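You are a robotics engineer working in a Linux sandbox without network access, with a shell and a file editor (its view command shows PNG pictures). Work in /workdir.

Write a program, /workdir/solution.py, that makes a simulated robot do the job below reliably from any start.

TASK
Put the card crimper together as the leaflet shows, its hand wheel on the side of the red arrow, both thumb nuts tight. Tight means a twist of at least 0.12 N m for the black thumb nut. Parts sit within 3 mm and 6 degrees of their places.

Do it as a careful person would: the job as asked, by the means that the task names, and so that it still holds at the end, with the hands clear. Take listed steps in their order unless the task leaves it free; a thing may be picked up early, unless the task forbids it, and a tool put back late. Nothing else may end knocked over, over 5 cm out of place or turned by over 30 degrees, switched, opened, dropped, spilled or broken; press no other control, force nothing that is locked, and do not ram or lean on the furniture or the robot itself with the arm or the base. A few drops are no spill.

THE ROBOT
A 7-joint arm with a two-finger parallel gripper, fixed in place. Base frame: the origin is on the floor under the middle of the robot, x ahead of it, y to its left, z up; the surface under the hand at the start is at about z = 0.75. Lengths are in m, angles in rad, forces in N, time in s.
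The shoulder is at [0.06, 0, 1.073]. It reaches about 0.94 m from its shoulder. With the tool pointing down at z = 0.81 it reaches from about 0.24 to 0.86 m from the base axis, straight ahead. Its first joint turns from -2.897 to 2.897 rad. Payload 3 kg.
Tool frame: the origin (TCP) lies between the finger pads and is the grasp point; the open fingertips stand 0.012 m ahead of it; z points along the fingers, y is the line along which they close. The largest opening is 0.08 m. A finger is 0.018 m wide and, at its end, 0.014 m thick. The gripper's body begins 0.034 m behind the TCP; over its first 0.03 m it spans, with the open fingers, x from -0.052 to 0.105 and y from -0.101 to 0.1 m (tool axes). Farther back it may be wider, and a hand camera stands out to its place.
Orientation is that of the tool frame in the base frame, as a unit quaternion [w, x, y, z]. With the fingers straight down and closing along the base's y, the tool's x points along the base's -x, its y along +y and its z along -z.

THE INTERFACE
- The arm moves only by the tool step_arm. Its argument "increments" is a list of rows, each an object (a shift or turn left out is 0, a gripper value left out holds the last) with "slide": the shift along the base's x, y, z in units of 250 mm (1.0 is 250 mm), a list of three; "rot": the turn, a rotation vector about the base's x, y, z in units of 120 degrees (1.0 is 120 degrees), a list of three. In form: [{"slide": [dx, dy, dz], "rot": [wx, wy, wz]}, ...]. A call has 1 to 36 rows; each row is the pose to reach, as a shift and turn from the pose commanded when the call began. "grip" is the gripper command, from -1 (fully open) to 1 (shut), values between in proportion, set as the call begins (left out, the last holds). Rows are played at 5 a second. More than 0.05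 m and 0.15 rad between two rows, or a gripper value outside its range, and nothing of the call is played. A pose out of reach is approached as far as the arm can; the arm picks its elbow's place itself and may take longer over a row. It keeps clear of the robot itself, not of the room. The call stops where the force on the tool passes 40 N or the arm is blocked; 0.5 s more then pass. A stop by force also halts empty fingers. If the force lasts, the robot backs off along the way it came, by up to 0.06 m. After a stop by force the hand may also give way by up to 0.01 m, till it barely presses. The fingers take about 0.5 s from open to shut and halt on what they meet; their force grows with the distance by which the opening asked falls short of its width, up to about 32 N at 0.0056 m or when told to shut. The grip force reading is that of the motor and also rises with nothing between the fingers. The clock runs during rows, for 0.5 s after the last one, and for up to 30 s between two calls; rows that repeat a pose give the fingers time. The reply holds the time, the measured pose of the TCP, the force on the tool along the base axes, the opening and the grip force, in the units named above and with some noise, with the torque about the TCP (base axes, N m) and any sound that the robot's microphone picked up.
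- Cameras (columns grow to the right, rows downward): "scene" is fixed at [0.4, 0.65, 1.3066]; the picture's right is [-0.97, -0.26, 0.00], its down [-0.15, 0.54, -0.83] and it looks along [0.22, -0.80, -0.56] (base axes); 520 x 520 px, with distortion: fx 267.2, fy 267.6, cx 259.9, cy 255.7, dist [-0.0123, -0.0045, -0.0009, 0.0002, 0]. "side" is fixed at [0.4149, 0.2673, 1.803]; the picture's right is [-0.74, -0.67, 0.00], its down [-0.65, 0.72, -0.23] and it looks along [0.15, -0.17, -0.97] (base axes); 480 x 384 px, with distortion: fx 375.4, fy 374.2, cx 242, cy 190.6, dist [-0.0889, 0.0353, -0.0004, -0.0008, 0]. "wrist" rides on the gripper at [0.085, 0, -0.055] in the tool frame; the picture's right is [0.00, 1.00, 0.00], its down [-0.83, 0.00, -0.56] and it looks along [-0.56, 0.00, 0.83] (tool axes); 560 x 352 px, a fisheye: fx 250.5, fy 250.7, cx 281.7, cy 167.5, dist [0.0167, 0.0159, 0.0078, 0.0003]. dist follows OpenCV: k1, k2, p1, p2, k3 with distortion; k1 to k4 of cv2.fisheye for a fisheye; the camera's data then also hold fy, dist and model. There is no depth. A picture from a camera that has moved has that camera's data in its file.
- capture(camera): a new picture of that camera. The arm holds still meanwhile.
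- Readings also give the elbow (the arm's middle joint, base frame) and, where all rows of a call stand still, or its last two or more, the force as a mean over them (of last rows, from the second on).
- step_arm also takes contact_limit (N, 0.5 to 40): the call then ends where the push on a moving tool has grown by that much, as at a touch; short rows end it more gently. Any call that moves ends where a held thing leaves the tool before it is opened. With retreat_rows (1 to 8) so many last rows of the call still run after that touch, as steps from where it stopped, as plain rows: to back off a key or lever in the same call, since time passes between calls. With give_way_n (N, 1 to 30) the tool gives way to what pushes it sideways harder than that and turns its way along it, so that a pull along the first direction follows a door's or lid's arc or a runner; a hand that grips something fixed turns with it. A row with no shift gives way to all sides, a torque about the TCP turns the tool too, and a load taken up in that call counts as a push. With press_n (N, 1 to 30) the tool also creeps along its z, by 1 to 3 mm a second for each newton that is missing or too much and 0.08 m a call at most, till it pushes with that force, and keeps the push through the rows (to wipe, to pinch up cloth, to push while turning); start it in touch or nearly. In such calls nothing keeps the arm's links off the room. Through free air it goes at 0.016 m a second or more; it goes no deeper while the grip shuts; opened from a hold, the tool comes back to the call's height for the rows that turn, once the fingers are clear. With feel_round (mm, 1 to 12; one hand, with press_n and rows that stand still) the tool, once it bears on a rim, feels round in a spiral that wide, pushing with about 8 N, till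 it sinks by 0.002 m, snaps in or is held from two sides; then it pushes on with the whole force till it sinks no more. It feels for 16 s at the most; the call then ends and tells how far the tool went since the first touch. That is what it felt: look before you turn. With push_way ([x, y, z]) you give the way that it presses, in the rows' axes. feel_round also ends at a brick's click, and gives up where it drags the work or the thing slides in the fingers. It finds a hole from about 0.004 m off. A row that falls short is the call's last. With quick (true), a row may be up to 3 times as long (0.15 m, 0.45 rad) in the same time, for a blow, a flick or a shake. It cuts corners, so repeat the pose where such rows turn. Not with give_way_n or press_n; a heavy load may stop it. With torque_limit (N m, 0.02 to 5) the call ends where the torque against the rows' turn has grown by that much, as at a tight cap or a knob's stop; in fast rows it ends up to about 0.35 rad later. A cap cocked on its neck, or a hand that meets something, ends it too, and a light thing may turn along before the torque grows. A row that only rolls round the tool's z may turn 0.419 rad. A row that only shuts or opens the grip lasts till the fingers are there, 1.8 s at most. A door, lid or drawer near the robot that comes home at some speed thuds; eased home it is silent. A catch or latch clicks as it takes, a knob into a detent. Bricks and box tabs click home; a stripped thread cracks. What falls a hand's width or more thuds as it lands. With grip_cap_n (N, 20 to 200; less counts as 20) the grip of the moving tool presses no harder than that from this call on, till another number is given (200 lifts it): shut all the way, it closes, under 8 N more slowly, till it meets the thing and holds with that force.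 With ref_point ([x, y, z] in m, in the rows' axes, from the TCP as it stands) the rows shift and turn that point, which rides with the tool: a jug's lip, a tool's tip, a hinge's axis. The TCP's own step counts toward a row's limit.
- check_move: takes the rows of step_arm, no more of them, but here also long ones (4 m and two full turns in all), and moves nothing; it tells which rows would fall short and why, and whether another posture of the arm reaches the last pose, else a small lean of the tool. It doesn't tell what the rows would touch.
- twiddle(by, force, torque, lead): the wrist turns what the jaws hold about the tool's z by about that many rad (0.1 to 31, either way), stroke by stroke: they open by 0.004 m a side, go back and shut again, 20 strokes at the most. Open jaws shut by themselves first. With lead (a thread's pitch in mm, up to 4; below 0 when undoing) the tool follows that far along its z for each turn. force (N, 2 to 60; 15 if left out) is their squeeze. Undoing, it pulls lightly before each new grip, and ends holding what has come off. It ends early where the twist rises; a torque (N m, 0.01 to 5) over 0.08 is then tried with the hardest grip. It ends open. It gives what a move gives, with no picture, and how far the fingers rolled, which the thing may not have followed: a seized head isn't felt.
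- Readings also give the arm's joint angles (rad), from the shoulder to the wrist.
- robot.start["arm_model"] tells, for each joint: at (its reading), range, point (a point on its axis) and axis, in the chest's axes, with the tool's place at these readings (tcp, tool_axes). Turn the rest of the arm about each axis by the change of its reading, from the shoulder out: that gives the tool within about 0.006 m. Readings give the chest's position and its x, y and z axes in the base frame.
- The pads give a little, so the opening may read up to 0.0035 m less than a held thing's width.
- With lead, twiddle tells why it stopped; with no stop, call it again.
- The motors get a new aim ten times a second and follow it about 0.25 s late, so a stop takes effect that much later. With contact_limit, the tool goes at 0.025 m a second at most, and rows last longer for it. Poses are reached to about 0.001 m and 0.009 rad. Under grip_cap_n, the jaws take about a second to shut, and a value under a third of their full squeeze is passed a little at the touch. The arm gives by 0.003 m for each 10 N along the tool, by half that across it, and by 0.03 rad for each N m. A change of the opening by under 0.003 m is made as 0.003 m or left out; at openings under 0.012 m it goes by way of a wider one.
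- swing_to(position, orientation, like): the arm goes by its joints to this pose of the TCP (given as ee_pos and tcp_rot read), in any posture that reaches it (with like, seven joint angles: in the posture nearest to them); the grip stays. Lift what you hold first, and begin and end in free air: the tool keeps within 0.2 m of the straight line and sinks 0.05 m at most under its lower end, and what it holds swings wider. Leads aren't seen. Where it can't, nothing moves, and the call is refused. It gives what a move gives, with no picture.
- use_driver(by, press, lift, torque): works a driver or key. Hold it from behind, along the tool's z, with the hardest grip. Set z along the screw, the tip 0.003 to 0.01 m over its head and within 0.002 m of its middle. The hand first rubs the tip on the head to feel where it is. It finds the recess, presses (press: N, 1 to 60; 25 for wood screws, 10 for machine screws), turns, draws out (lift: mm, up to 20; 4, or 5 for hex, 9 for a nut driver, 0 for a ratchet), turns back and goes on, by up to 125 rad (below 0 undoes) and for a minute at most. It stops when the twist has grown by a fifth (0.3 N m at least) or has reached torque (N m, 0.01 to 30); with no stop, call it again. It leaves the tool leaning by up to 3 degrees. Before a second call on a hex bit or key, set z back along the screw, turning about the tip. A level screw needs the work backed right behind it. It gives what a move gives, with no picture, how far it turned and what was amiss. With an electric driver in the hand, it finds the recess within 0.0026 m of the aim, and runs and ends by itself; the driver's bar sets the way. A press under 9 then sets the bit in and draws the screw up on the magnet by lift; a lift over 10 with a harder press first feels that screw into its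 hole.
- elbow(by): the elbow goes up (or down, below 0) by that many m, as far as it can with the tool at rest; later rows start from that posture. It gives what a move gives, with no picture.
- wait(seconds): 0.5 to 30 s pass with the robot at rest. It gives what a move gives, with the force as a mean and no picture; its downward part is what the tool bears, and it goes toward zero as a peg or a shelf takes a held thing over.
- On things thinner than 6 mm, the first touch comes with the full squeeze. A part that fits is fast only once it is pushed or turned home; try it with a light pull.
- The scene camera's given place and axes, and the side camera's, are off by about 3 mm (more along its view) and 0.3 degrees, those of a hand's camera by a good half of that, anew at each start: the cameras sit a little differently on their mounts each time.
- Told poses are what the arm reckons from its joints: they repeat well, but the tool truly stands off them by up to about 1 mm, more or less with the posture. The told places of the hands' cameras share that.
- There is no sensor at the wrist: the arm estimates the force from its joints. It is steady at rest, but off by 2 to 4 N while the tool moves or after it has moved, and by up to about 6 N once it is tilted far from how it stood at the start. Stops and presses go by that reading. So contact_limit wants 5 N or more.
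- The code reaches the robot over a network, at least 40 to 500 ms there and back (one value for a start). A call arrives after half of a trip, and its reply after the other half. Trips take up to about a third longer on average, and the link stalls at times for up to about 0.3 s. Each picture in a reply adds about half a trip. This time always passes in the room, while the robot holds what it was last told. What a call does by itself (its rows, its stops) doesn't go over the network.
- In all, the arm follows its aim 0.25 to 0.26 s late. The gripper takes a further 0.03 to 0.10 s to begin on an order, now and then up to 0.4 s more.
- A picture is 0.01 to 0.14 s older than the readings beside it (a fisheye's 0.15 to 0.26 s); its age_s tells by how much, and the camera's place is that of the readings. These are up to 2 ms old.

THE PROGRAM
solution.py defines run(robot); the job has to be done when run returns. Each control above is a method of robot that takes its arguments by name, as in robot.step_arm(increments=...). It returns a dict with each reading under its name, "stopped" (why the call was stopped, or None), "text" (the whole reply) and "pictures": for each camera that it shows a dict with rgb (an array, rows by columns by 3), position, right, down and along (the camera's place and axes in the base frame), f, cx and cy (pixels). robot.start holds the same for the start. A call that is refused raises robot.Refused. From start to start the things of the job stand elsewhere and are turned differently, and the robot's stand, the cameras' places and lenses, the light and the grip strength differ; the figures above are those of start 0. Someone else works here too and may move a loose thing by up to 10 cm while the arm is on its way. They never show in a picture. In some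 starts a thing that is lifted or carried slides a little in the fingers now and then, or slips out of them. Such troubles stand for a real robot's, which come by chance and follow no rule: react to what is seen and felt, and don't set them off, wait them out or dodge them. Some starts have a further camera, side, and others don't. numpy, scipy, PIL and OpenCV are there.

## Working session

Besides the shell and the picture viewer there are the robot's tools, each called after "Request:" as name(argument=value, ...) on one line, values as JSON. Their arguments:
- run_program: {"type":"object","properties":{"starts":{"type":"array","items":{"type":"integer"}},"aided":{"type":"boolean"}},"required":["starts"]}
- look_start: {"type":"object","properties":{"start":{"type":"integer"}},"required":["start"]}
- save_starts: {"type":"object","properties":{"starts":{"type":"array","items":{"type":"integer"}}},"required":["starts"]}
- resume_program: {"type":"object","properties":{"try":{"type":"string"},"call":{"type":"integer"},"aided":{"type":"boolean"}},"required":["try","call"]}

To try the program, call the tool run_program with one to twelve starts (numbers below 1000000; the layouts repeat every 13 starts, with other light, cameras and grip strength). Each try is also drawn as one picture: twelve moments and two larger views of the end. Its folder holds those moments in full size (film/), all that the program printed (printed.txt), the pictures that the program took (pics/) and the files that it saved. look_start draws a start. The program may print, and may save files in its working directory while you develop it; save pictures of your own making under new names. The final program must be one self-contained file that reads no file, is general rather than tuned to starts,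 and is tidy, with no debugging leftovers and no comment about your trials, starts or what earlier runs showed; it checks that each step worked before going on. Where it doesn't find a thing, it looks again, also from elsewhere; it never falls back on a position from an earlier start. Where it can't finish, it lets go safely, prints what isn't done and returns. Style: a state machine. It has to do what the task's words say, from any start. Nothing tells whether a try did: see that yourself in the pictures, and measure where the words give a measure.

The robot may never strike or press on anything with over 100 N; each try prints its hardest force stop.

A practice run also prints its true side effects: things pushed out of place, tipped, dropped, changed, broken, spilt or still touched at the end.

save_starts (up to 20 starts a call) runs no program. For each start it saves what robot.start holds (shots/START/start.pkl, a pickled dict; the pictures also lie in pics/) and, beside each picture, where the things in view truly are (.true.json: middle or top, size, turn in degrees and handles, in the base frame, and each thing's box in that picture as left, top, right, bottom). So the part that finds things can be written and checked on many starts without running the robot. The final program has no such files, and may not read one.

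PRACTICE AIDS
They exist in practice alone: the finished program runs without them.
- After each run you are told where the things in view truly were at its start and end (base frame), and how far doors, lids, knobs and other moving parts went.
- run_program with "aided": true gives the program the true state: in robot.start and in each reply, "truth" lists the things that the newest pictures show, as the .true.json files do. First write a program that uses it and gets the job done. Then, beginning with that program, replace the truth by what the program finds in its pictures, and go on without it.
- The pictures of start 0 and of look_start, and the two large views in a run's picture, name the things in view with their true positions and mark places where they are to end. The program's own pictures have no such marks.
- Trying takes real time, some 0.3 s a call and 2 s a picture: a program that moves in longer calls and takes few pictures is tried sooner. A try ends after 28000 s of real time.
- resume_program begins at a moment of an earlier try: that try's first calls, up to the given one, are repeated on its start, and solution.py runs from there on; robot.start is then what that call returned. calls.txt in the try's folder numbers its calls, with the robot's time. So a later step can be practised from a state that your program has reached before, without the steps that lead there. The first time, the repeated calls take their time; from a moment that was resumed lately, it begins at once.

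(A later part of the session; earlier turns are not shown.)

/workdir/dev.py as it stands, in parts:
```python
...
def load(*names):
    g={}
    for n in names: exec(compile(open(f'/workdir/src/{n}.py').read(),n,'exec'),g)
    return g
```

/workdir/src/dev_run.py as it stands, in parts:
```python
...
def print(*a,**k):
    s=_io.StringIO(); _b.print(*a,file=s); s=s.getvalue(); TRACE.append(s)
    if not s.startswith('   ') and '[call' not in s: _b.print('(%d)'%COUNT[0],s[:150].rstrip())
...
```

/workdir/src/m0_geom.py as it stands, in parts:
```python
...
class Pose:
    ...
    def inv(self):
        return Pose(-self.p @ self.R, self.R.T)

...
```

Request:
run_program(starts=[130,131,132,133,134,135,136,137,138,139,140,141])

```text
start 130: the program ran to its end; ended at 975 s after 312 calls; force stops 0; side effects: none; picture: runs/023_start130/film.png
truly, at the start (base frame, m): crimper frame middle [0.638, 0.068, 0.82], turned -9.0 degrees; hand wheel roller middle [0.758, 0.336, 0.785], turned -100.0 degrees; plain roller middle [0.619, 0.357, 0.774], turned -10.0 degrees; brass pressure block middle [0.684, -0.278, 0.773], turned 71.0 degrees; brass pressure block middle [0.723, -0.125, 0.773], turned -106.0 degrees; crimper bridge middle [0.778, -0.213, 0.771], turned -92.0 degrees; black thumb nut middle [0.626, -0.221, 0.758], turned 98.0 degrees; black thumb nut middle [0.659, -0.055, 0.758], turned -74.0 degrees; bridge board middle [0.738, -0.212, 0.758], turned -92.0 degrees
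truly, at the end (base frame, m): crimper frame middle [0.638, 0.068, 0.82], turned -9.0 degrees; hand wheel roller middle [0.65, 0.066, 0.794], turned -9.0 degrees; plain roller middle [0.639, 0.067, 0.83], turned -10.0 degrees; brass pressure block middle [0.57, 0.079, 0.851], turned 171.0 degrees; brass pressure block middle [0.708, 0.056, 0.851], turned -9.0 degrees; crimper bridge middle [0.639, 0.069, 0.871], turned -9.0 degrees; black thumb nut middle [0.566, 0.06, 0.885], turned 148.0 degrees; black thumb nut middle [0.71, 0.075, 0.885], turned -63.0 degrees; crimper leaflet middle [0.929, 0.185, 0.883], turned -91.0 degrees; roller cradle middle [0.717, 0.343, 0.769], turned -100.0 degrees; bridge board middle [0.738, -0.212, 0.758], turned -92.0 degrees
(244) align: stopped in row 4: the held thing left the tool; the commanded pose is now the measured one
(312) The crimper is together and both thumb nuts are tight.

start 131: the program ran to its end; ended at 1066 s after 435 calls; force stops 0; side effects: none; picture: runs/023_start131/film.png
truly, at the start (base frame, m): crimper frame middle [0.474, -0.396, 0.82], turned -66.0 degrees; hand wheel roller middle [0.811, -0.214, 0.776], turned -8.0 degrees; plain roller middle [0.7, -0.113, 0.776], turned -128.0 degrees; brass pressure block middle [0.339, -0.549, 0.773], turned -140.0 degrees; brass pressure block middle [0.319, -0.591, 0.773], turned 140.0 degrees; crimper bridge middle [0.383, -0.626, 0.771], turned -132.0 degrees; black thumb nut middle [0.377, -0.506, 0.766], turned -132.0 degrees; black thumb nut middle [0.239, -0.594, 0.762], turned -175.0 degrees
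truly, at the end (base frame, m): crimper frame middle [0.474, -0.395, 0.82], turned -66.0 degrees; hand wheel roller middle [0.479, -0.406, 0.794], turned -66.0 degrees; plain roller middle [0.473, -0.396, 0.83], turned -66.0 degrees; brass pressure block middle [0.502, -0.46, 0.851], turned -66.0 degrees; brass pressure block middle [0.447, -0.332, 0.851], turned -66.0 degrees; crimper bridge middle [0.475, -0.395, 0.871], turned -66.0 degrees; black thumb nut middle [0.519, -0.452, 0.885], turned -48.0 degrees; black thumb nut middle [0.428, -0.339, 0.885], turned 105.0 degrees; crimper leaflet middle [0.638, -0.66, 0.883], turned -138.0 degrees; bridge board middle [0.354, -0.6, 0.758], turned -132.0 degrees; roller cradle middle [0.721, -0.189, 0.769], turned -142.0 degrees
(120) pick: the fingers did not shut on the brass block
(172) pick: the fingers did not shut on the brass block
(211) examine: the brass block is not where it was seen
(435) The crimper is together and both thumb nuts are tight.

start 132: the program ran to its end; ended at 899 s after 288 calls; force stops 0; side effects: none; picture: runs/023_start132/film.png
truly, at the start (base frame, m): crimper frame middle [0.64, 0.005, 0.82], turned -151.0 degrees; hand wheel roller middle [0.752, 0.358, 0.776], turned 47.0 degrees; plain roller middle [0.627, 0.309, 0.785], turned -92.0 degrees; brass pressure block middle [0.577, -0.259, 0.765], turned -82.0 degrees; brass pressure block middle [0.623, -0.248, 0.773], turned -82.0 degrees; crimper bridge middle [0.708, -0.22, 0.771], turned -90.0 degrees; black thumb nut middle [0.607, -0.142, 0.766], turned -135.0 degrees; black thumb nut middle [0.623, -0.305, 0.766], turned -90.0 degrees; roller cradle middle [0.669, 0.298, 0.769], turned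 -92.0 degrees
truly, at the end (base frame, m): crimper frame middle [0.639, 0.006, 0.82], turned -151.0 degrees; hand wheel roller middle [0.631, 0.001, 0.794], turned -151.0 degrees; plain roller middle [0.639, 0.006, 0.83], turned -151.0 degrees; brass pressure block middle [0.701, 0.04, 0.851], turned 29.0 degrees; brass pressure block middle [0.578, -0.028, 0.851], turned -151.0 degrees; crimper bridge middle [0.64, 0.005, 0.871], turned 29.0 degrees; black thumb nut middle [0.691, 0.057, 0.885], turned 72.0 degrees; black thumb nut middle [0.587, -0.045, 0.885], turned 88.0 degrees; bridge board middle [0.668, -0.22, 0.758], turned -90.0 degrees; crimper leaflet middle [0.924, 0.005, 0.883], turned -92.0 degrees
(288) The crimper is together and both thumb nuts are tight.

start 133: the program ran to its end; ended at 1034 s after 342 calls; force stops 0; side effects: none; picture: runs/023_start133/film.png
truly, at the start (base frame, m): crimper frame middle [0.671, 0.196, 0.82], turned 91.0 degrees; hand wheel roller middle [0.721, 0.463, 0.785], turned -80.0 degrees; plain roller middle [0.598, 0.476, 0.776], turned 155.0 degrees; brass pressure block middle [0.568, -0.031, 0.759], turned -94.0 degrees; brass pressure block middle [0.668, -0.172, 0.773], turned 147.0 degrees; crimper bridge middle [0.727, -0.078, 0.771], turned -92.0 degrees; black thumb nut middle [0.684, 0.052, 0.758], turned 178.0 degrees; black thumb nut middle [0.648, 0.056, 0.763], turned -9.0 degrees; bridge board middle [0.687, -0.077, 0.758], turned -92.0 degrees
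truly, at the end (base frame, m): crimper frame middle [0.67, 0.196, 0.82], turned 91.0 degrees; hand wheel roller middle [0.67, 0.207, 0.794], turned 91.0 degrees; plain roller middle [0.67, 0.196, 0.83], turned 91.0 degrees; brass pressure block middle [0.672, 0.126, 0.851], turned 91.0 degrees; brass pressure block middle [0.669, 0.267, 0.851], turned 91.0 degrees; crimper bridge middle [0.671, 0.196, 0.871], turned -89.0 degrees; black thumb nut middle [0.65, 0.266, 0.885], turned 151.0 degrees; black thumb nut middle [0.69, 0.126, 0.885], turned -86.0 degrees; roller cradle middle [0.679, 0.457, 0.769], turned -80.0 degrees; crimper leaflet middle [0.933, 0.172, 0.883], turned -91.0 degrees
(342) The crimper is together and both thumb nuts are tight.

start 134: the program ran to its end; ended at 886 s after 262 calls; force stops 0; side effects: none; picture: runs/023_start134/film.png
truly, at the start (base frame, m): crimper frame middle [0.565, 0.006, 0.82], turned 169.0 degrees; hand wheel roller middle [0.8, 0.203, 0.771], turned -84.0 degrees; plain roller middle [0.565, 0.244, 0.773], turned 32.0 degrees; brass pressure block middle [0.703, -0.391, 0.765], turned -52.0 degrees; brass pressure block middle [0.61, -0.204, 0.773], turned 114.0 degrees; crimper bridge middle [0.71, -0.25, 0.771], turned -94.0 degrees; black thumb nut middle [0.595, -0.254, 0.766], turned -67.0 degrees; black thumb nut middle [0.616, -0.302, 0.766], turned 80.0 degrees; bridge board middle [0.67, -0.247, 0.758], turned -94.0 degrees
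truly, at the end (base frame, m): crimper frame middle [0.564, 0.006, 0.82], turned 169.0 degrees; hand wheel roller middle [0.554, 0.008, 0.794], turned 168.0 degrees; plain roller middle [0.564, 0.007, 0.83], turned 169.0 degrees; brass pressure block middle [0.633, -0.008, 0.851], turned -11.0 degrees; brass pressure block middle [0.496, 0.02, 0.851], turned 169.0 degrees; crimper bridge middle [0.564, 0.006, 0.871], turned -11.0 degrees; black thumb nut middle [0.637, 0.011, 0.885], turned -58.0 degrees; black thumb nut middle [0.492, 0.002, 0.885], turned -22.0 degrees; roller cradle middle [0.667, 0.216, 0.769], turned -90.0 degrees; bridge board middle [0.67, -0.247, 0.758], turned -94.0 degrees
(262) The crimper is together and both thumb nuts are tight.

start 135: the program ran to its end; ended at 1159 s after 377 calls; force stops 0; side effects: none; picture: runs/023_start135/film.png
truly, at the start (base frame, m): crimper frame middle [0.476, 0.608, 0.82], turned 62.0 degrees; hand wheel roller middle [0.318, 0.842, 0.785], turned -67.0 degrees; plain roller middle [0.223, 0.786, 0.776], turned -100.0 degrees; brass pressure block middle [0.579, 0.337, 0.762], turned 40.0 degrees; brass pressure block middle [0.596, 0.424, 0.773], turned -137.0 degrees; crimper bridge middle [0.656, 0.486, 0.771], turned -45.0 degrees; black thumb nut middle [0.56, 0.498, 0.766], turned -164.0 degrees; black thumb nut middle [0.661, 0.385, 0.766], turned 79.0 degrees; bridge board middle [0.628, 0.458, 0.758], turned -45.0 degrees
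truly, at the end (base frame, m): crimper frame middle [0.455, 0.577, 0.82], turned 62.0 degrees; hand wheel roller middle [0.461, 0.588, 0.794], turned 62.0 degrees; plain roller middle [0.455, 0.578, 0.83], turned -118.0 degrees; brass pressure block middle [0.423, 0.516, 0.851], turned 62.0 degrees; brass pressure block middle [0.489, 0.639, 0.851], turned 62.0 degrees; crimper bridge middle [0.456, 0.577, 0.871], turned 62.0 degrees; black thumb nut middle [0.471, 0.648, 0.885], turned 78.0 degrees; black thumb nut middle [0.439, 0.507, 0.885], turned 146.0 degrees; crimper leaflet middle [0.642, 0.803, 0.883], turned -44.0 degrees; bridge board middle [0.628, 0.458, 0.758], turned -45.0 degrees; roller cradle middle [0.279, 0.826, 0.769], turned -67.0 degrees
(270) align: the frame has moved
(377) The crimper is together and both thumb nuts are tight.

start 136: the program ran to its end; ended at 941 s after 310 calls; force stops 0; side effects: none; picture: runs/023_start136/film.png
truly, at the start (base frame, m): crimper frame middle [0.57, 0.006, 0.82], turned -15.0 degrees; hand wheel roller middle [0.725, 0.233, 0.785], turned -96.0 degrees; plain roller middle [0.642, 0.253, 0.785], turned -96.0 degrees; brass pressure block middle [0.701, -0.151, 0.765], turned 1.0 degrees; brass pressure block middle [0.645, -0.308, 0.773], turned 18.0 degrees; crimper bridge middle [0.712, -0.312, 0.771], turned -111.0 degrees; black thumb nut middle [0.662, -0.203, 0.766], turned -111.0 degrees; black thumb nut middle [0.574, -0.312, 0.76], turned 139.0 degrees; bridge board middle [0.674, -0.298, 0.758], turned -111.0 degrees
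truly, at the end (base frame, m): crimper frame middle [0.57, 0.006, 0.82], turned -15.0 degrees; hand wheel roller middle [0.58, 0.003, 0.794], turned -15.0 degrees; plain roller middle [0.569, 0.006, 0.83], turned -15.0 degrees; brass pressure block middle [0.502, 0.024, 0.851], turned -15.0 degrees; brass pressure block middle [0.637, -0.012, 0.851], turned -15.0 degrees; crimper bridge middle [0.57, 0.007, 0.871], turned 165.0 degrees; black thumb nut middle [0.642, 0.006, 0.885], turned 131.0 degrees; black thumb nut middle [0.497, 0.006, 0.885], turned 88.0 degrees; crimper leaflet middle [0.915, -0.039, 0.883], turned -92.0 degrees; roller cradle middle [0.682, 0.238, 0.769], turned -96.0 degrees; bridge board middle [0.675, -0.298, 0.758], turned -111.0 degrees
(146) pick: the brass block has slipped out
(310) The crimper is together and both thumb nuts are tight.

start 137: the program ran to its end; ended at 954 s after 344 calls; force stops 0; side effects: none; picture: runs/023_start137/film.png
truly, at the start (base frame, m): crimper frame middle [0.422, 0.475, 0.82], turned -21.0 degrees; hand wheel roller middle [0.329, 0.765, 0.785], turned -57.0 degrees; plain roller middle [0.116, 0.663, 0.768], turned -64.0 degrees; brass pressure block middle [0.676, 0.305, 0.773], turned -54.0 degrees; brass pressure block middle [0.622, 0.262, 0.765], turned 32.0 degrees; crimper bridge middle [0.722, 0.37, 0.771], turned -51.0 degrees; black thumb nut middle [0.607, 0.325, 0.766], turned -51.0 degrees; black thumb nut middle [0.729, 0.269, 0.766], turned 32.0 degrees; roller cradle middle [0.293, 0.743, 0.769], turned -57.0 degrees
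truly, at the end (base frame, m): crimper frame middle [0.422, 0.475, 0.82], turned -21.0 degrees; hand wheel roller middle [0.431, 0.472, 0.794], turned -21.0 degrees; plain roller middle [0.421, 0.475, 0.83], turned -21.0 degrees; brass pressure block middle [0.487, 0.449, 0.851], turned -21.0 degrees; brass pressure block middle [0.357, 0.5, 0.851], turned -21.0 degrees; crimper bridge middle [0.422, 0.474, 0.871], turned -21.0 degrees; black thumb nut middle [0.494, 0.467, 0.885], turned -163.0 degrees; black thumb nut middle [0.35, 0.483, 0.885], turned -29.0 degrees; crimper leaflet middle [0.627, 0.745, 0.883], turned -44.0 degrees; bridge board middle [0.69, 0.345, 0.758], turned -51.0 degrees
(116) pick: the brass block has slipped out
(275) pick: the thumb nut has moved
(344) The crimper is together and both thumb nuts are tight.

start 138: the program ran to its end; ended at 1288 s after 463 calls; force stops 0; side effects: none; picture: runs/023_start138/film.png
truly, at the start (base frame, m): crimper frame middle [0.669, 0.202, 0.82], turned -114.0 degrees; hand wheel roller middle [0.725, 0.45, 0.785], turned -94.0 degrees; plain roller middle [0.595, 0.511, 0.775], turned -180.0 degrees; brass pressure block middle [0.739, -0.188, 0.765], turned -59.0 degrees; brass pressure block middle [0.652, -0.11, 0.773], turned 37.0 degrees; crimper bridge middle [0.708, -0.07, 0.771], turned -90.0 degrees; black thumb nut middle [0.608, 0.055, 0.763], turned 174.0 degrees; black thumb nut middle [0.575, -0.052, 0.76], turned 3.0 degrees; bridge board middle [0.668, -0.07, 0.758], turned -90.0 degrees
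truly, at the end (base frame, m): crimper frame middle [0.669, 0.202, 0.82], turned -114.0 degrees; hand wheel roller middle [0.666, 0.192, 0.794], turned -114.0 degrees; plain roller middle [0.669, 0.201, 0.83], turned 66.0 degrees; brass pressure block middle [0.641, 0.137, 0.851], turned 66.0 degrees; brass pressure block middle [0.697, 0.266, 0.851], turned 66.0 degrees; crimper bridge middle [0.668, 0.201, 0.871], turned -114.0 degrees; black thumb nut middle [0.68, 0.273, 0.885], turned 69.0 degrees; black thumb nut middle [0.658, 0.13, 0.885], turned 50.0 degrees; bridge board middle [0.668, -0.07, 0.758], turned -90.0 degrees; crimper leaflet middle [0.917, 0.267, 0.883], turned -87.0 degrees; roller cradle middle [0.683, 0.454, 0.769], turned -94.0 degrees
(266) pick: the thumb nut has slipped out
(313) pick: the thumb nut has slipped out
(381) align: stopped in row 6: the held thing left the tool; the commanded pose is now the measured one
(463) The crimper is together and both thumb nuts are tight.

start 139: the program ran to its end; ended at 1435 s after 519 calls; force stops 0; side effects: none; picture: runs/023_start139/film.png
truly, at the start (base frame, m): crimper frame middle [0.61, 0.05, 0.82], turned -98.0 degrees; hand wheel roller middle [0.721, 0.346, 0.785], turned -81.0 degrees; plain roller middle [0.637, 0.344, 0.785], turned -81.0 degrees; brass pressure block middle [0.546, -0.221, 0.759], turned -94.0 degrees; brass pressure block middle [0.645, -0.256, 0.773], turned 155.0 degrees; crimper bridge middle [0.708, -0.22, 0.771], turned -90.0 degrees; black thumb nut middle [0.639, -0.132, 0.766], turned -96.0 degrees; black thumb nut middle [0.579, -0.308, 0.76], turned 134.0 degrees
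truly, at the end (base frame, m): crimper frame middle [0.61, 0.049, 0.82], turned -98.0 degrees; hand wheel roller middle [0.608, 0.038, 0.794], turned -98.0 degrees; plain roller middle [0.61, 0.049, 0.83], turned -98.0 degrees; brass pressure block middle [0.619, 0.118, 0.851], turned -98.0 degrees; brass pressure block middle [0.6, -0.02, 0.851], turned -98.0 degrees; crimper bridge middle [0.609, 0.05, 0.871], turned -98.0 degrees; black thumb nut middle [0.619, -0.023, 0.885], turned 102.0 degrees; black thumb nut middle [0.6, 0.121, 0.885], turned 159.0 degrees; crimper leaflet middle [0.877, -0.007, 0.883], turned -92.0 degrees; bridge board middle [0.668, -0.22, 0.758], turned -90.0 degrees
(150) set_down: the brass block sits askew in the fingers
(204) set_down: the brass block sits askew in the fingers
(258) set_down: the brass block sits askew in the fingers
(324) set_down: the brass block sits askew in the fingers
(519) The crimper is together and both thumb nuts are tight.

start 140: the program ran to its end; ended at 946 s after 287 calls; force stops 0; side effects: none; picture: runs/023_start140/film.png
truly, at the start (base frame, m): crimper frame middle [0.545, 0.117, 0.82], turned 91.0 degrees; hand wheel roller middle [0.714, 0.413, 0.785], turned -94.0 degrees; plain roller middle [0.631, 0.43, 0.785], turned -94.0 degrees; brass pressure block middle [0.587, -0.137, 0.773], turned 141.0 degrees; brass pressure block middle [0.762, -0.113, 0.765], turned 78.0 degrees; crimper bridge middle [0.702, -0.138, 0.771], turned -89.0 degrees; black thumb nut middle [0.638, -0.022, 0.761], turned 19.0 degrees; black thumb nut middle [0.62, -0.188, 0.766], turned -129.0 degrees; roller cradle middle [0.672, 0.417, 0.769], turned -94.0 degrees
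truly, at the end (base frame, m): crimper frame middle [0.544, 0.117, 0.82], turned 91.0 degrees; hand wheel roller middle [0.544, 0.128, 0.794], turned 91.0 degrees; plain roller middle [0.543, 0.117, 0.83], turned -88.0 degrees; brass pressure block middle [0.542, 0.188, 0.851], turned -89.0 degrees; brass pressure block middle [0.545, 0.048, 0.851], turned 92.0 degrees; crimper bridge middle [0.543, 0.117, 0.871], turned 92.0 degrees; black thumb nut middle [0.564, 0.048, 0.885], turned -155.0 degrees; black thumb nut middle [0.523, 0.187, 0.885], turned 114.0 degrees; roller cradle middle [0.673, 0.417, 0.769], turned -94.0 degrees
(287) The crimper is together and both thumb nuts are tight.

start 141: the program ran to its end; ended at 1045 s after 386 calls; force stops 0; side effects: none; picture: runs/023_start141/film.png
truly, at the start (base frame, m): crimper frame middle [0.609, 0.1, 0.82], turned 102.0 degrees; hand wheel roller middle [0.708, 0.39, 0.785], turned -89.0 degrees; plain roller middle [0.623, 0.399, 0.785], turned -89.0 degrees; brass pressure block middle [0.546, -0.155, 0.759], turned 69.0 degrees; brass pressure block middle [0.681, -0.322, 0.759], turned 10.0 degrees; crimper bridge middle [0.707, -0.173, 0.771], turned -92.0 degrees; black thumb nut middle [0.629, -0.144, 0.766], turned -165.0 degrees; black thumb nut middle [0.589, -0.254, 0.766], turned -122.0 degrees; bridge board middle [0.667, -0.172, 0.758], turned -92.0 degrees; crimper leaflet middle [0.882, -0.015, 0.883], turned -94.0 degrees
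truly, at the end (base frame, m): crimper frame middle [0.609, 0.1, 0.82], turned 102.0 degrees; hand wheel roller middle [0.607, 0.112, 0.794], turned 102.0 degrees; plain roller middle [0.61, 0.1, 0.83], turned -78.0 degrees; brass pressure block middle [0.624, 0.032, 0.851], turned 102.0 degrees; brass pressure block middle [0.594, 0.169, 0.851], turned 102.0 degrees; crimper bridge middle [0.609, 0.1, 0.871], turned 101.0 degrees; black thumb nut middle [0.576, 0.165, 0.885], turned 73.0 degrees; black thumb nut middle [0.642, 0.036, 0.885], turned 114.0 degrees; roller cradle middle [0.665, 0.39, 0.769], turned -89.0 degrees; crimper leaflet middle [0.882, -0.015, 0.883], turned -94.0 degrees
(180) pick: the brass block has slipped out
(225) align: stopped in row 6: the held thing left the tool; the commanded pose is now the measured one
(386) The crimper is together and both thumb nuts are tight.
```

```bash
cd /workdir && cp -r src src_v5 && ls runs/023_start139 && grep -n "" runs/023_start139/trace.txt | sed -n 45,190p | grep -v "board\|fittings\|HAUL\|CHOOSE" | cut -c1-200
```

```text
calls.txt
film
film.png
log.pkl
pics
printed.txt
solution.py
trace.txt
45:   last look 0.64 [-1.07 -0.27  0.42  2.05  0.36  2.13]
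46:   gap 0.0356 [ 0.8 -0.6 -0.8]
47:ALIGN [call 84, t 185, cpu 26] [ 0.09  0.76  0.46  1.77 -0.18  0.62 -1.18]
48:   hold 0 [0.64 0.64 0.64] [-0.29  0.07 -0.44  0.12  1.53  0.7 ]
49:   hold 0 [0.71 0.66 0.67] [-0.62  0.08  0.01 -0.26 -0.37 -1.28]
50:   frame 0.79 True [ 0.15  0.3   0.44  0.9  -1.48 -1.02]
51:   hold 0 [0.72 0.67 0.68] [-0.05  0.   -0.    0.03 -0.5   0.1 ]
52:   frame 0.74 True [ 0.02  0.03 -0.01  0.54  0.08  0.34]
53:INSERT [call 92, t 200, cpu 27] [-0.41  0.34  0.46  2.24  0.13  0.57 -1.52]
54:   lowered True 0.2 [ 0.  -0.5 -2.8]
55:RELEASE [call 96, t 211, cpu 27] 
56:VERIFY [call 98, t 216, cpu 27] 
57:   frame 0.77 True [-0.21 -0.58  0.18 -1.19  3.18  2.27]
58:   over [0.77, 0.72]
59:   verify 0.77 [ 0.52 -0.23 -0.23] 0.2
61:EXAMINE [call 103, t 227, cpu 27] 
62:   examine brass block 0.84 [ 644.88 -255.95  772.55] [-0. -0.  1.]
63:   plan 1.38 False [ 0.  0. 13.] [ 0.    0.17 -0.98] 0.033 [ 0.6  -0.02  0.85]
64:PICK [call 108, t 238, cpu 29] [-0.52  0.59  0.13  1.81 -0.18  0.82 -0.57]
65:   last look 0.86 [-0.18 -0.08 -0.02  4.99  1.88 -2.96]
66:   gap 0.0228 [-0.2 -0.1 -1. ]
67:ALIGN [call 115, t 253, cpu 29] [-0.58  0.65  0.2   1.84 -0.45  0.72 -1.2 ]
68:   hold 0 [0.92 0.87 0.86] [-0.44  0.12 -0.13  3.64  0.32 -0.3 ]
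69:   hold 0 [0.88 0.86 0.86] [ 0.06  0.   -0.06  1.57  0.42  0.02]
70:   frame 0.78 True [ 0.22 -0.26 -0.28 -1.16 -3.02 -1.23]
71:   hold 0 [0.83 0.77 0.78] [ 0.08 -0.   -0.03  0.5   0.82 -0.15]
72:   frame 0.77 True [ 0.22  0.    0.03 -0.08 -1.75 -0.39]
73:INSERT [call 122, t 268, cpu 30] [-0.82  0.32  0.74  2.35 -0.54  0.43 -2.65]
74:   lowered True -0.5 [ 0.6 -0.9 -0.2]
75:RELEASE [call 126, t 276, cpu 30] 
76:VERIFY [call 128, t 280, cpu 30] 
77:   frame 0.79 True [-0.55  0.41 -0.01  1.2   1.06  0.32]
78:   over [0.76, 0.76]
79:   verify 0.76 [-0.11  0.28 -1.21] 4.2
81:EXAMINE [call 135, t 297, cpu 31] 
82:   examine brass block 0.78 [ 545.49 -221.19  758.99] [-1.    0.06 -0.  ]
83:   plan 3.24 True [0.   8.72 7.77] [ 0.   -0.91 -0.42] 0.039 [ 0.51 -0.26  0.77]
84:PICK [call 140, t 308, cpu 34] [-0.3   0.37 -0.12  2.24 -0.02  0.6  -0.67]
85:   last look 0.83 [  0.61  -0.35   0.29  -1.67  -7.49 -12.91]
86:   gap 0.0228 [ 1.4 -1.7  0.3]
87:SET_DOWN [call 147, t 324, cpu 34] 
88:   hold 0 [0.31 0.3  0.3 ] [-0.1   0.1   0.05 -0.24 -0.29  0.91]
89:set_down: the brass block sits askew in the fingers
90:RECOVER [call 150, t 332, cpu 34] 
91:SET_DOWN [call 152, t 335, cpu 34] 
92:RECOVER [call 158, t 350, cpu 34] 
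93:OVERVIEW [call 160, t 356, cpu 34] 
94:   frame 0.79 True [-0.05  0.03 -0.24 -0.44  2.8  -0.81]
95:CALIBRATE [call 177, t 379, cpu 35] 
96:   found 0.8513575 0.8005739189031654 mount [-0.9  -0.14  1.92 -3.17 -1.54 -5.97]
97:    bridge 0.8 [ 708.37 -220.06  768.8 ]
98:    brass block 0.64 [ 545.82 -221.57  757.89]
99:    thumb nut 0.87 [ 638.93 -132.39  766.01]
100:    thumb nut 0.88 [ 578.33 -308.73  758.1 ]
107:EXAMINE [call 187, t 401, cpu 44] 
108:   examine brass block 0.79 [ 546.09 -221.11  759.36] [-1.    0.07 -0.  ]
109:   plan 3.24 True [0.   8.72 7.77] [-0.   -0.91 -0.42] 0.039 [ 0.51 -0.26  0.77]
110:PICK [call 194, t 425, cpu 48] [-0.6   0.38  0.18  2.23 -0.21  0.62 -0.53]
111:   last look 0.83 [ 0.41 -0.43  0.12 -0.05  2.46 -7.59]
112:   gap 0.0228 [ 0.9 -1.1 -1.6]
113:SET_DOWN [call 201, t 442, cpu 48] 
114:   hold 0 [0.28 0.23 0.23] [-0.05  0.13  0.07  0.82 -0.4   0.55]
115:set_down: the brass block sits askew in the fingers
116:RECOVER [call 204, t 450, cpu 49] 
117:SET_DOWN [call 206, t 454, cpu 49] 
118:RECOVER [call 212, t 469, cpu 49] 
119:OVERVIEW [call 214, t 475, cpu 49] 
120:   frame 0.84 True [-0.4   0.19 -0.04  0.48  0.95  1.17]
121:CALIBRATE [call 231, t 499, cpu 50] 
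122:   found 0.8553437 0.7974328991676861 mount [-0.9  -0.14  1.92 -3.17 -1.54 -5.97]
123:    bridge 0.78 [ 707.14 -219.9   770.33]
124:    brass block 0.57 [ 544.8  -221.93  757.41]
125:    thumb nut 0.88 [ 638.8  -132.47  765.52]
126:    thumb nut 0.89 [ 578.27 -308.28  758.82]
133:EXAMINE [call 241, t 522, cpu 63] 
134:   examine brass block 0.8 [ 545.11 -221.79  758.76] [-1.    0.07 -0.  ]
135:   plan 3.47 True [ 0.   10.72  7.77] [ 0.   -0.91 -0.42] 0.039 [ 0.51 -0.26  0.77]
136:PICK [call 248, t 549, cpu 66] [-0.54  0.37  0.11  2.24 -0.16  0.61 -0.56]
137:   last look 0.82 [ 0.81  0.23  0.16  1.2  -0.01 -4.94]
138:   gap 0.0228 [ 0.8 -1.6 -1.2]
139:SET_DOWN [call 255, t 566, cpu 67] 
140:   hold 0 [0.33 0.32 0.31] [-0.31  0.15 -0.09 -0.05  0.22  1.27]
141:set_down: the brass block sits askew in the fingers
142:RECOVER [call 258, t 574, cpu 67] 
143:SET_DOWN [call 260, t 578, cpu 67] 
144:RECOVER [call 266, t 593, cpu 67] 
145:SWEEP [call 268, t 599, cpu 67] 
146:   frame 0.75 True [-0.24  0.47  0.19  1.37  1.16 -0.34]
147:OVERVIEW [call 281, t 621, cpu 68] 
148:CALIBRATE [call 298, t 645, cpu 68] 
149:   found 0.86750406 0.8027579143297362 mount [-0.9  -0.14  1.92 -3.17 -1.54 -5.97]
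150:    bridge 0.82 [ 708.17 -220.49  769.29]
151:    brass block 0.53 [ 545.13 -220.72  757.75]
152:    thumb nut 0.86 [ 638.66 -132.46  765.67]
153:    thumb nut 0.91 [ 578.51 -308.5   758.45]
160:EXAMINE [call 307, t 665, cpu 81] 
161:   examine brass block 0.79 [ 544.76 -221.23  759.56] [-1.    0.06 -0.  ]
162:   plan 3.24 True [0.   8.72 7.77] [-0.   -0.91 -0.42] 0.039 [ 0.51 -0.26  0.77]
163:PICK [call 314, t 693, cpu 85] [-0.67  0.38  0.24  2.22 -0.26  0.63 -0.5 ]
164:   last look 0.83 [ 0.51  0.24  0.08 -0.24  2.09  1.21]
165:   gap 0.0228 [ 1.3 -1.  -0.5]
166:SET_DOWN [call 321, t 709, cpu 85] 
167:   hold 0 [0.34 0.32 0.31] [ 0.18  0.17  0.15 -0.2  -0.7   1.54]
168:set_down: the brass block sits askew in the fingers
169:RECOVER [call 324, t 716, cpu 85] 
170:SET_DOWN [call 326, t 720, cpu 85] 
171:RECOVER [call 332, t 735, cpu 85] 
172:OVERVIEW [call 334, t 741, cpu 85] 
173:   frame 0.79 True [ 0.02  0.12 -0.3   0.22  0.36  2.11]
174:CALIBRATE [call 351, t 765, cpu 86] 
175:   found 0.83021194 0.7771995735684448 mount [-0.9  -0.14  1.92 -3.17 -1.54 -5.97]
176:    bridge 0.77 [ 707.55 -219.89  770.01]
177:    brass block 0.65 [ 545.3  -221.69  758.57]
178:    thumb nut 0.88 [ 638.77 -132.55  765.44]
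179:    thumb nut 0.91 [ 578.63 -308.04  759.01]
186:EXAMINE [call 361, t 788, cpu 104] 
187:   examine brass block 0.78 [ 545.14 -221.06  759.4 ] [-1.    0.06 -0.  ]
188:   plan 3.23 True [0.   8.72 7.77] [-0.   -0.91 -0.42] 0.039 [ 0.51 -0.26  0.77]
189:PICK [call 368, t 820, cpu 108] [-0.7   0.38  0.27  2.23 -0.27  0.62 -0.49]
190:   last look 0.83 [ 0.16  0.22 -0.21 -1.76 -5.64 -5.33]
```

```bash
cd /workdir && grep -n "" runs/023_start131/trace.txt | sed -n 1,125p | grep -v "board\|fittings\|HAUL\|CHOOSE" | cut -c1-200; grep -n -B14 -A14 "frame has moved" runs/023_start135/trace.txt | cut -c1-200
```

```text
1:SWEEP [call 0, t 0, cpu 0] 
2:    frame 0.74 [ 474.66 -395.43  749.56]
3:OVERVIEW [call 13, t 19, cpu 2] 
4:CALIBRATE [call 30, t 40, cpu 3] 
5:   found 0.7946522 0.8137048646536951 mount [ 1.12  0.18 -1.87 -1.19 -2.35  2.85]
6:    bridge 0.73 [ 383.12 -628.15  768.13]
7:    hand wheel roller 0.7 [ 800.57 -213.53  774.34]
8:    plain roller 0.39 [ -15.02 -311.25  779.1 ]
9:    plain roller 0.67 [ 699.67 -114.41  775.51]
10:    brass block 0.69 [ 336.92 -550.85  770.85]
11:    brass block 0.73 [ 318.02 -593.31  770.73]
12:    thumb nut 0.89 [ 376.26 -507.58  764.78]
13:    thumb nut 0.83 [ 238.72 -595.21  760.53]
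20:EXAMINE [call 40, t 58, cpu 18] 
21:   examine hand wheel roller 0.83 [ 800.36 -212.63  775.13] [ 0. -0.  1.]
22:   plan 1.92 False [-20.    -0.37   2.98] [ 0.    0.12 -0.99] 0.052000000000000005 [ 0.47 -0.4   0.79]
23:PICK [call 47, t 87, cpu 20] [-2.84 -1.18  2.04  1.12  0.93  1.4  -1.08]
24:   last look 0.66 [-0.96  0.57  0.19  1.06  7.85 -0.96]
25:   gap 0.0354 [-1.3 -0.8  0. ]
26:ALIGN [call 54, t 100, cpu 21] [-2.84 -1.37  2.    1.14  1.28  1.36 -0.62]
27:   hold 0 [0.6  0.57 0.57] [-0.38  0.4  -0.14 -0.02 -0.72  6.99]
28:   hold 0 [0.66 0.64 0.64] [-0.17  0.03 -0.2  -0.   -0.08  0.7 ]
29:   frame 0.83 True [ 0.17  0.01 -0.01 -5.1   1.34  0.91]
30:   hold 0 [0.65 0.63 0.63] [ 0.09 -0.   -0.05  0.02 -1.46 -0.3 ]
31:   frame 0.81 True [ 0.03 -0.11 -0.02 -1.8   0.52 -0.39]
32:INSERT [call 62, t 114, cpu 22] [-2.62 -1.19  1.71  2.1   1.3   1.26 -0.36]
33:   lowered False 28.3 [ 2.   0.9 -2.9]
34:   lowered True 0.8 [-1.3  1.7 -1.8]
35:RELEASE [call 66, t 128, cpu 22] 
36:VERIFY [call 68, t 134, cpu 22] 
37:   frame 0.75 True [ 0.18 -0.33 -0.82  3.45 -0.34  0.16]
38:   over [0.74, 0.69]
39:   verify 0.74 [ 0.65 -0.26  0.22] 0.5
41:EXAMINE [call 74, t 143, cpu 22] 
42:   examine plain roller 0.77 [ 699.89 -113.32  775.56] [-0. -0.  1.]
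43:   plan 0.76 False [0. 0. 3.] [ 0.21  0.   -0.98] 0.052000000000000005 [ 0.47 -0.4   0.83]
44:PICK [call 80, t 153, cpu 24] [-2.51 -0.77  2.19  1.79  0.65  1.02 -1.1 ]
45:   last look 0.67 [-0.29  0.1   0.08  1.44 -1.11  0.08]
46:   gap 0.0355 [-1.6  0.2 -1.7]
47:ALIGN [call 87, t 165, cpu 24] [-2.53 -0.98  2.2   1.79  1.24  0.96 -1.84]
48:   hold 0 [0.65 0.61 0.6 ] [-0.06  0.57 -0.33  0.56 -0.23  2.67]
49:   hold 0 [0.69 0.65 0.65] [-0.01 -0.    0.04 -0.16  0.76 -0.74]
50:   frame 0.77 True [-0.74 -0.29  0.74  2.27 -0.53 -1.95]
51:   hold 0 [0.66 0.62 0.61] [-0.04  0.   -0.06  0.02 -1.84  0.04]
52:   frame 0.73 True [ 0.05 -0.01  0.07  0.1  -2.25 -0.77]
53:INSERT [call 95, t 178, cpu 25] [-2.84 -1.1   1.81  1.88  1.11  1.43 -3.42]
54:   lowered True -0.1 [-0.8  1.  -1.8]
55:RELEASE [call 99, t 188, cpu 25] 
56:VERIFY [call 101, t 193, cpu 25] 
57:   frame 0.72 True [ 0.39  0.69 -0.6   0.99  0.23  4.95]
58:   over [0.68, 0.63]
59:   verify 0.68 [-0.5  -0.   -1.02] 0.7
61:EXAMINE [call 108, t 207, cpu 25] 
62:   examine brass block 0.77 [ 318.72 -588.52  775.73] [0.02 0.06 1.  ]
63:   plan 0.81 False [ 0.  0. 13.] [ 0.  0. -1.] 0.039 [ 0.5  -0.46  0.85]
64:PICK [call 114, t 213, cpu 27] [-2.86 -1.34  1.58  1.88  1.23  1.53 -1.06]
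65:   last look 0.79 [ 0.08 -0.57  0.01  1.34  0.85 -7.17]
66:   gap 0.0 [-0.4  1.3 -0.9]
67:pick: the fingers did not shut on the brass block
68:RECOVER [call 120, t 221, cpu 27] 
69:OVERVIEW [call 123, t 226, cpu 27] 
70:   frame 0.72 True [-0.04  0.01  0.16 -1.59  0.74 -3.47]
71:CALIBRATE [call 140, t 242, cpu 28] 
72:   found 0.81378907 0.7437408046773618 mount [ 1.12  0.18 -1.87 -1.19 -2.35  2.85]
73:    bridge 0.76 [ 383.24 -627.63  769.09]
74:    brass block 0.77 [ 338.3  -549.55  771.55]
75:    brass block 0.75 [ 317.85 -592.98  771.1 ]
76:    thumb nut 0.86 [ 377.01 -506.9   765.54]
77:    thumb nut 0.81 [ 238.61 -594.88  760.95]
84:EXAMINE [call 151, t 263, cpu 38] 
85:   examine brass block 0.78 [ 338.46 -547.79  774.09] [-0.  0.  1.]
87:EXAMINE [call 158, t 282, cpu 41] 
88:   examine brass block 0.63 [ 318.42 -597.44  764.05] [0.02 0.13 0.99]
89:   plan 8.55 True [-0.63  0.82 11.96] [ 0.49 -0.46 -0.74] 0.04573747143338344 [ 0.19 -0.64  0.77]
90:PICK [call 165, t 290, cpu 44] [-2.86 -1.32  1.6   1.96  1.38  1.4  -1.78]
91:   last look 0.66 [ 0.05 -0.15 -0.   -0.38 -0.5   1.02]
92:   gap 0.0 [-2.1 -1.7 -1.2]
93:pick: the fingers did not shut on the brass block
94:RECOVER [call 172, t 299, cpu 44] 
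95:OVERVIEW [call 175, t 304, cpu 44] 
96:   frame 0.8 True [ 0.59  0.65 -0.72  0.22 -6.03 -1.35]
97:CALIBRATE [call 192, t 318, cpu 45] 
98:   found 0.78136015 0.7318337272307164 mount [ 1.12  0.18 -1.87 -1.19 -2.35  2.85]
99:    bridge 0.79 [ 383.02 -627.41  769.5 ]
100:    brass block 0.8 [ 337.5  -549.82  771.3 ]
101:    brass block 0.75 [ 318.03 -592.82  771.56]
102:    thumb nut 0.86 [ 375.13 -508.21  771.35]
103:    thumb nut 0.78 [ 237.59 -595.76  760.24]
110:EXAMINE [call 203, t 340, cpu 56] 
111:   examine brass block 0.0 [ 303.92 -606.93  765.  ] [0. 0. 1.]
112:examine: the brass block is not where it was seen
113:RECOVER [call 211, t 358, cpu 57] 
114:SWEEP [call 212, t 361, cpu 57] 
115:   frame 0.76 True [ 0.1   0.8   0.18 -1.29 -0.34 -1.87]
116:OVERVIEW [call 225, t 379, cpu 57] 
117:CALIBRATE [call 242, t 399, cpu 58] 
118:   found 0.8091934 0.7429660755948566 mount [ 1.12  0.18 -1.87 -1.19 -2.35  2.85]
119:    bridge 0.81 [ 383.77 -628.68  768.03]
120:    brass block 0.72 [ 337.96 -550.06  771.42]
121:    brass block 0.59 [ 318.58 -593.31  771.53]
122:    thumb nut 0.85 [ 376.39 -507.61  764.61]
123:    thumb nut 0.83 [ 238.5  -594.82  760.97]
136-VERIFY [call 247, t 561, cpu 52] 
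137-   frame 0.77 True [ 0.02  0.01 -0.36 -1.41  1.    2.25]
138-   over [0.78, 0.73]
139-   verify 0.78 [ 0.06 -0.67 -0.71] 1.7
140-CHOOSE [call 252, t 570, cpu 52] 
141-EXAMINE [call 252, t 570, cpu 52] 
142-   examine thumb nut 0.84 [560.39 498.53 765.48] [-0. -0.  1.]
143-   plan 0.33 False [0. 0. 9.] [ 0.  0. -1.] 0.043 [0.47 0.65 0.88]
144-PICK [call 259, t 585, cpu 54] [ 0.63  0.62  0.13  1.74 -0.02  0.71 -0.74]
145-   last look 0.76 [-0.58 -0.01  0.27  2.15  4.93  0.01]
146-   gap 0.0273 [-1.5  0.8 -2.2]
147-ALIGN [call 267, t 604, cpu 55] [ 0.54  0.86  0.3   1.53 -0.3   0.8  -1.8 ]
148-   hold 0 [0.74 0.69 0.7 ] [-0.11  0.09 -0.24 -1.79  0.02  0.01]
149-   frame 0.57 False [-0.11 -0.62  0.07  0.05 -0.05 -8.01]
150:align: the frame has moved
151-RECOVER [call 270, t 609, cpu 55] 
152-SET_DOWN [call 272, t 613, cpu 55] 
153-RECOVER [call 278, t 628, cpu 55] 
154-OVERVIEW [call 280, t 634, cpu 55] 
155-   frame 0.73 True [-0.08 -0.87  0.09 -1.3   2.8   0.53]
156-CALIBRATE [call 297, t 659, cpu 56] 
157-   found 0.6216506 0.569494852830835 mount [-1.46 -0.46  0.86 -1.99 -0.91  1.17]
158-    thumb nut 0.86 [661.63 385.53 765.68]
159-    thumb nut 0.78 [560.32 498.17 766.65]
160-    board 0.73 [628.16 458.41 749.21]
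161-    board 0.65 [278.94 826.61 749.48]
162-   fittings [0.1  0.11 0.23 0.78]
163-   fittings [0.04 0.57 0.1  0.13]
164-CHOOSE [call 306, t 680, cpu 64] 
```

```bash
cd /workdir && cat > t41.py <<'EOF'
import pickle,numpy as np,sys
np.set_printoptions(precision=2,suppress=True,linewidth=220)
run,lo,hi=sys.argv[1],int(sys.argv[2]),int(sys.argv[3])
L=pickle.load(open(f'runs/{run}/log.pkl','rb'))
from scipy.spatial.transform import Rotation as Ro
prev=None
for k in range(max(lo-1,1),hi+1):
    name,kw,r=L['calls'][k-1]
    if isinstance(r,str): print(k,name,r); continue
    p=np.array(r['ee_pos'])*1000; miss=''
    w,x,y,z=r['tcp_rot']; R=Ro.from_quat([x,y,z,w])
    if prev is not None and 'increments' in kw:
        row=kw['increments'][-1]
        want=prev[0]+np.array(row['slide'])*250; wr=Ro.from_rotvec(np.array(row['rot'])*np.radians(120))*prev[1]
        miss='miss %s %.1f'%((p-want).round(1),np.degrees((R*wr.inv()).magnitude()))
    prev=(p,R)
    print(k,name,{a:b for a,b in kw.items() if a!='increments'},len(kw.get('increments',[])),'t%.1f'%r['t'],p.round(1),np.array(r['joint angles']),miss,(r['stopped'] or '')[:60])
EOF
python3 t41.py 023_start131 1 50; echo; python3 t41.py 023_start131 106 124
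```

```text
1 step_arm {'grip': -1.0} 3 t1.3 [  44.  -426.6 1107.1] [-1.58 -0.39 -0.02  2.39 -0.01  1.15 -1.6 ]  
2 step_arm {} 12 t4.4 [ 320.3 -450.2 1060.2] [-1.38 -0.02  0.33  2.11  0.01  1.15 -0.01] miss [0.1 0.1 0.2] 0.1 

105 step_arm {} 7 t202.9 [ 473.  -384.1  952.7] [-2.72 -1.23  1.54  1.93  1.24  1.65  0.05]  Traceback (most recent call last):
  File "/workdir/t41.py", line 10, in <module>
    p=np.array(r['ee_pos'])*1000; miss=''
               ~^^^^^^^^^^
KeyError: 'ee_pos'
Traceback (most recent call last):
  File "/workdir/t41.py", line 10, in <module>
    p=np.array(r['ee_pos'])*1000; miss=''
               ~^^^^^^^^^^
KeyError: 'ee_pos'
```

```bash
cd /workdir && grep -h "^PICK\|^ALIGN\|^INSERT" runs/023_start131/trace.txt | cut -c1-120; for d in runs/023* runs/020* runs/019*; do python3 - $d <<'EOF'
import pickle,sys,numpy as np
try: L=pickle.load(open(sys.argv[1]+'/log.pkl','rb'))
except Exception: sys.exit()
q=np.array([r['joint angles'] for _,_,r in L['calls'] if not isinstance(r,str)])
print(sys.argv[1],'max|q3| %.2f'%np.abs(q[:,2]).max(),'share>1.2: %.2f'%(np.abs(q[:,2])>1.2).mean(),'min q2 %.2f'%q[:,1].min(),'elbow calls',sum(n=='elbow' for n,_,_ in L['calls']))
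EOF
done
```

```text
PICK [call 47, t 87, cpu 20] [-2.84 -1.18  2.04  1.12  0.93  1.4  -1.08]
ALIGN [call 54, t 100, cpu 21] [-2.84 -1.37  2.    1.14  1.28  1.36 -0.62]
INSERT [call 62, t 114, cpu 22] [-2.62 -1.19  1.71  2.1   1.3   1.26 -0.36]
PICK [call 80, t 153, cpu 24] [-2.51 -0.77  2.19  1.79  0.65  1.02 -1.1 ]
ALIGN [call 87, t 165, cpu 24] [-2.53 -0.98  2.2   1.79  1.24  0.96 -1.84]
INSERT [call 95, t 178, cpu 25] [-2.84 -1.1   1.81  1.88  1.11  1.43 -3.42]
PICK [call 114, t 213, cpu 27] [-2.86 -1.34  1.58  1.88  1.23  1.53 -1.06]
PICK [call 165, t 290, cpu 44] [-2.86 -1.32  1.6   1.96  1.38  1.4  -1.78]
PICK [call 259, t 445, cpu 73] [-1.3   0.54  0.22  1.91 -0.23  0.79 -0.54]
ALIGN [call 266, t 459, cpu 74] [-1.25  0.58  0.15  1.96 -0.15  0.6  -0.13]
INSERT [call 273, t 472, cpu 75] [-1.24  0.55  0.47  1.87 -0.35  0.8  -1.  ]
PICK [call 287, t 502, cpu 78] [-1.35  0.62  0.23  1.76 -0.24  0.86 -0.53]
ALIGN [call 294, t 517, cpu 79] [-1.09  0.66 -0.08  1.82  0.09  0.67  1.06]
INSERT [call 301, t 533, cpu 80] [-1.25  0.23  0.53  2.35 -0.26  0.62 -0.92]
PICK [call 319, t 567, cpu 83] [-1.22  0.66  0.14  1.56 -0.17  0.99 -0.62]
ALIGN [call 326, t 582, cpu 84] [-0.94  0.84 -0.18  1.53  0.19  0.79  1.11]
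INSERT [call 333, t 593, cpu 85] [-0.81  0.3   0.05  2.13 -0.04  0.71  0.43]
PICK [call 352, t 626, cpu 88] [-1.13  0.45  0.09  2.12  0.04  0.51 -0.76]
ALIGN [call 359, t 639, cpu 88] [-1.12  0.57  0.1   2.03 -0.08  0.55 -0.96]
INSERT [call 367, t 652, cpu 89] [-1.15  0.51  0.41  1.83 -0.26  0.85 -2.07]
PICK [call 384, t 815, cpu 94] [-0.97  0.6  -0.32  1.87  0.18  0.78 -0.8 ]
PICK [call 402, t 848, cpu 96] [-0.87  0.39 -0.34  2.24  0.14  0.6  -0.77]
ALIGN [call 409, t 860, cpu 96] [-0.91  0.47 -0.29  2.27  0.33  0.43 -0.64]
INSERT [call 416, t 870, cpu 97] [-0.37  0.11 -0.37  2.4   0.06  0.63  0.62]Traceback (most recent call last):
  File "<stdin>", line 4, in <module>
KeyError: 'joint angles'
Traceback (most recent call last):
  File "<stdin>", line 4, in <module>
KeyError: 'joint angles'
Traceback (most recent call last):
  File "<stdin>", line 4, in <module>
KeyError: 'joint angles'
Traceback (most recent call last):
  File "<stdin>", line 4, in <module>
KeyError: 'joint angles'
Traceback (most recent call last):
  File "<stdin>", line 4, in <module>
KeyError: 'joint angles'
Traceback (most recent call last):
  File "<stdin>", line 4, in <module>
KeyError: 'joint angles'
Traceback (most recent call last):
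  File "<stdin>", line 4, in <module>
KeyError: 'joint angles'
Traceback (most recent call last):
  File "<stdin>", line 4, in <module>
KeyError: 'joint angles'
Traceback (most recent call last):
  File "<stdin>", line 4, in <module>
KeyError: 'joint angles'
Traceback (most recent call last):
  File "<stdin>", line 4, in <module>
KeyError: 'joint angles'
Traceback (most recent call last):
  File "<stdin>", line 4, in <module>
KeyError: 'joint angles'
Traceback (most recent call last):
  File "<stdin>", line 4, in <module>
KeyError: 'joint angles'
Traceback (most recent call last):
  File "<stdin>", line 4, in <module>
KeyError: 'joint angles'
Traceback (most recent call last):
  File "<stdin>", line 4, in <module>
KeyError: 'joint angles'
Traceback (most recent call last):
  File "<stdin>", line 4, in <module>
KeyError: 'joint angles'
Traceback (most recent call last):
  File "<stdin>", line 4, in <module>
KeyError: 'joint angles'
Traceback (most recent call last):
  File "<stdin>", line 4, in <module>
KeyError: 'joint angles'
Traceback (most recent call last):
  File "<stdin>", line 4, in <module>
KeyError: 'joint angles'
Traceback (most recent call last):
  File "<stdin>", line 4, in <module>
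KeyError: 'joint angles'
Traceback (most recent call last):
  File "<stdin>", line 4, in <module>
KeyError: 'joint angles'
Traceback (most recent call last):
  File "<stdin>", line 4, in <module>
KeyError: 'joint angles'
Traceback (most recent call last):
  File "<stdin>", line 4, in <module>
KeyError: 'joint angles'
Traceback (most recent call last):
  File "<stdin>", line 4, in <module>
KeyError: 'joint angles'
Traceback (most recent call last):
  File "<stdin>", line 4, in <module>
KeyError: 'joint angles'
Traceback (most recent call last):
  File "<stdin>", line 4, in <module>
KeyError: 'joint angles'
Traceback (most recent call last):
  File "<stdin>", line 4, in <module>
KeyError: 'joint angles'
Traceback (most recent call last):
  File "<stdin>", line 4, in <module>
KeyError: 'joint angles'
Traceback (most recent call last):
  File "<stdin>", line 4, in <module>
KeyError: 'joint angles'
Traceback (most recent call last):
  File "<stdin>", line 4, in <module>
KeyError: 'joint angles'
Traceback (most recent call last):
  File "<stdin>", line 4, in <module>
KeyError: 'joint angles'
Traceback (most recent call last):
  File "<stdin>", line 4, in <module>
KeyError: 'joint angles'
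Traceback (most recent call last):
  File "<stdin>", line 4, in <module>
KeyError: 'joint angles'
Traceback (most recent call last):
  File "<stdin>", line 4, in <module>
KeyError: 'joint angles'
Traceback (most recent call last):
  File "<stdin>", line 4, in <module>
KeyError: 'joint angles'
Traceback (most recent call last):
  File "<stdin>", line 4, in <module>
KeyError: 'joint angles'
Traceback (most recent call last):
  File "<stdin>", line 4, in <module>
KeyError: 'joint angles'
```

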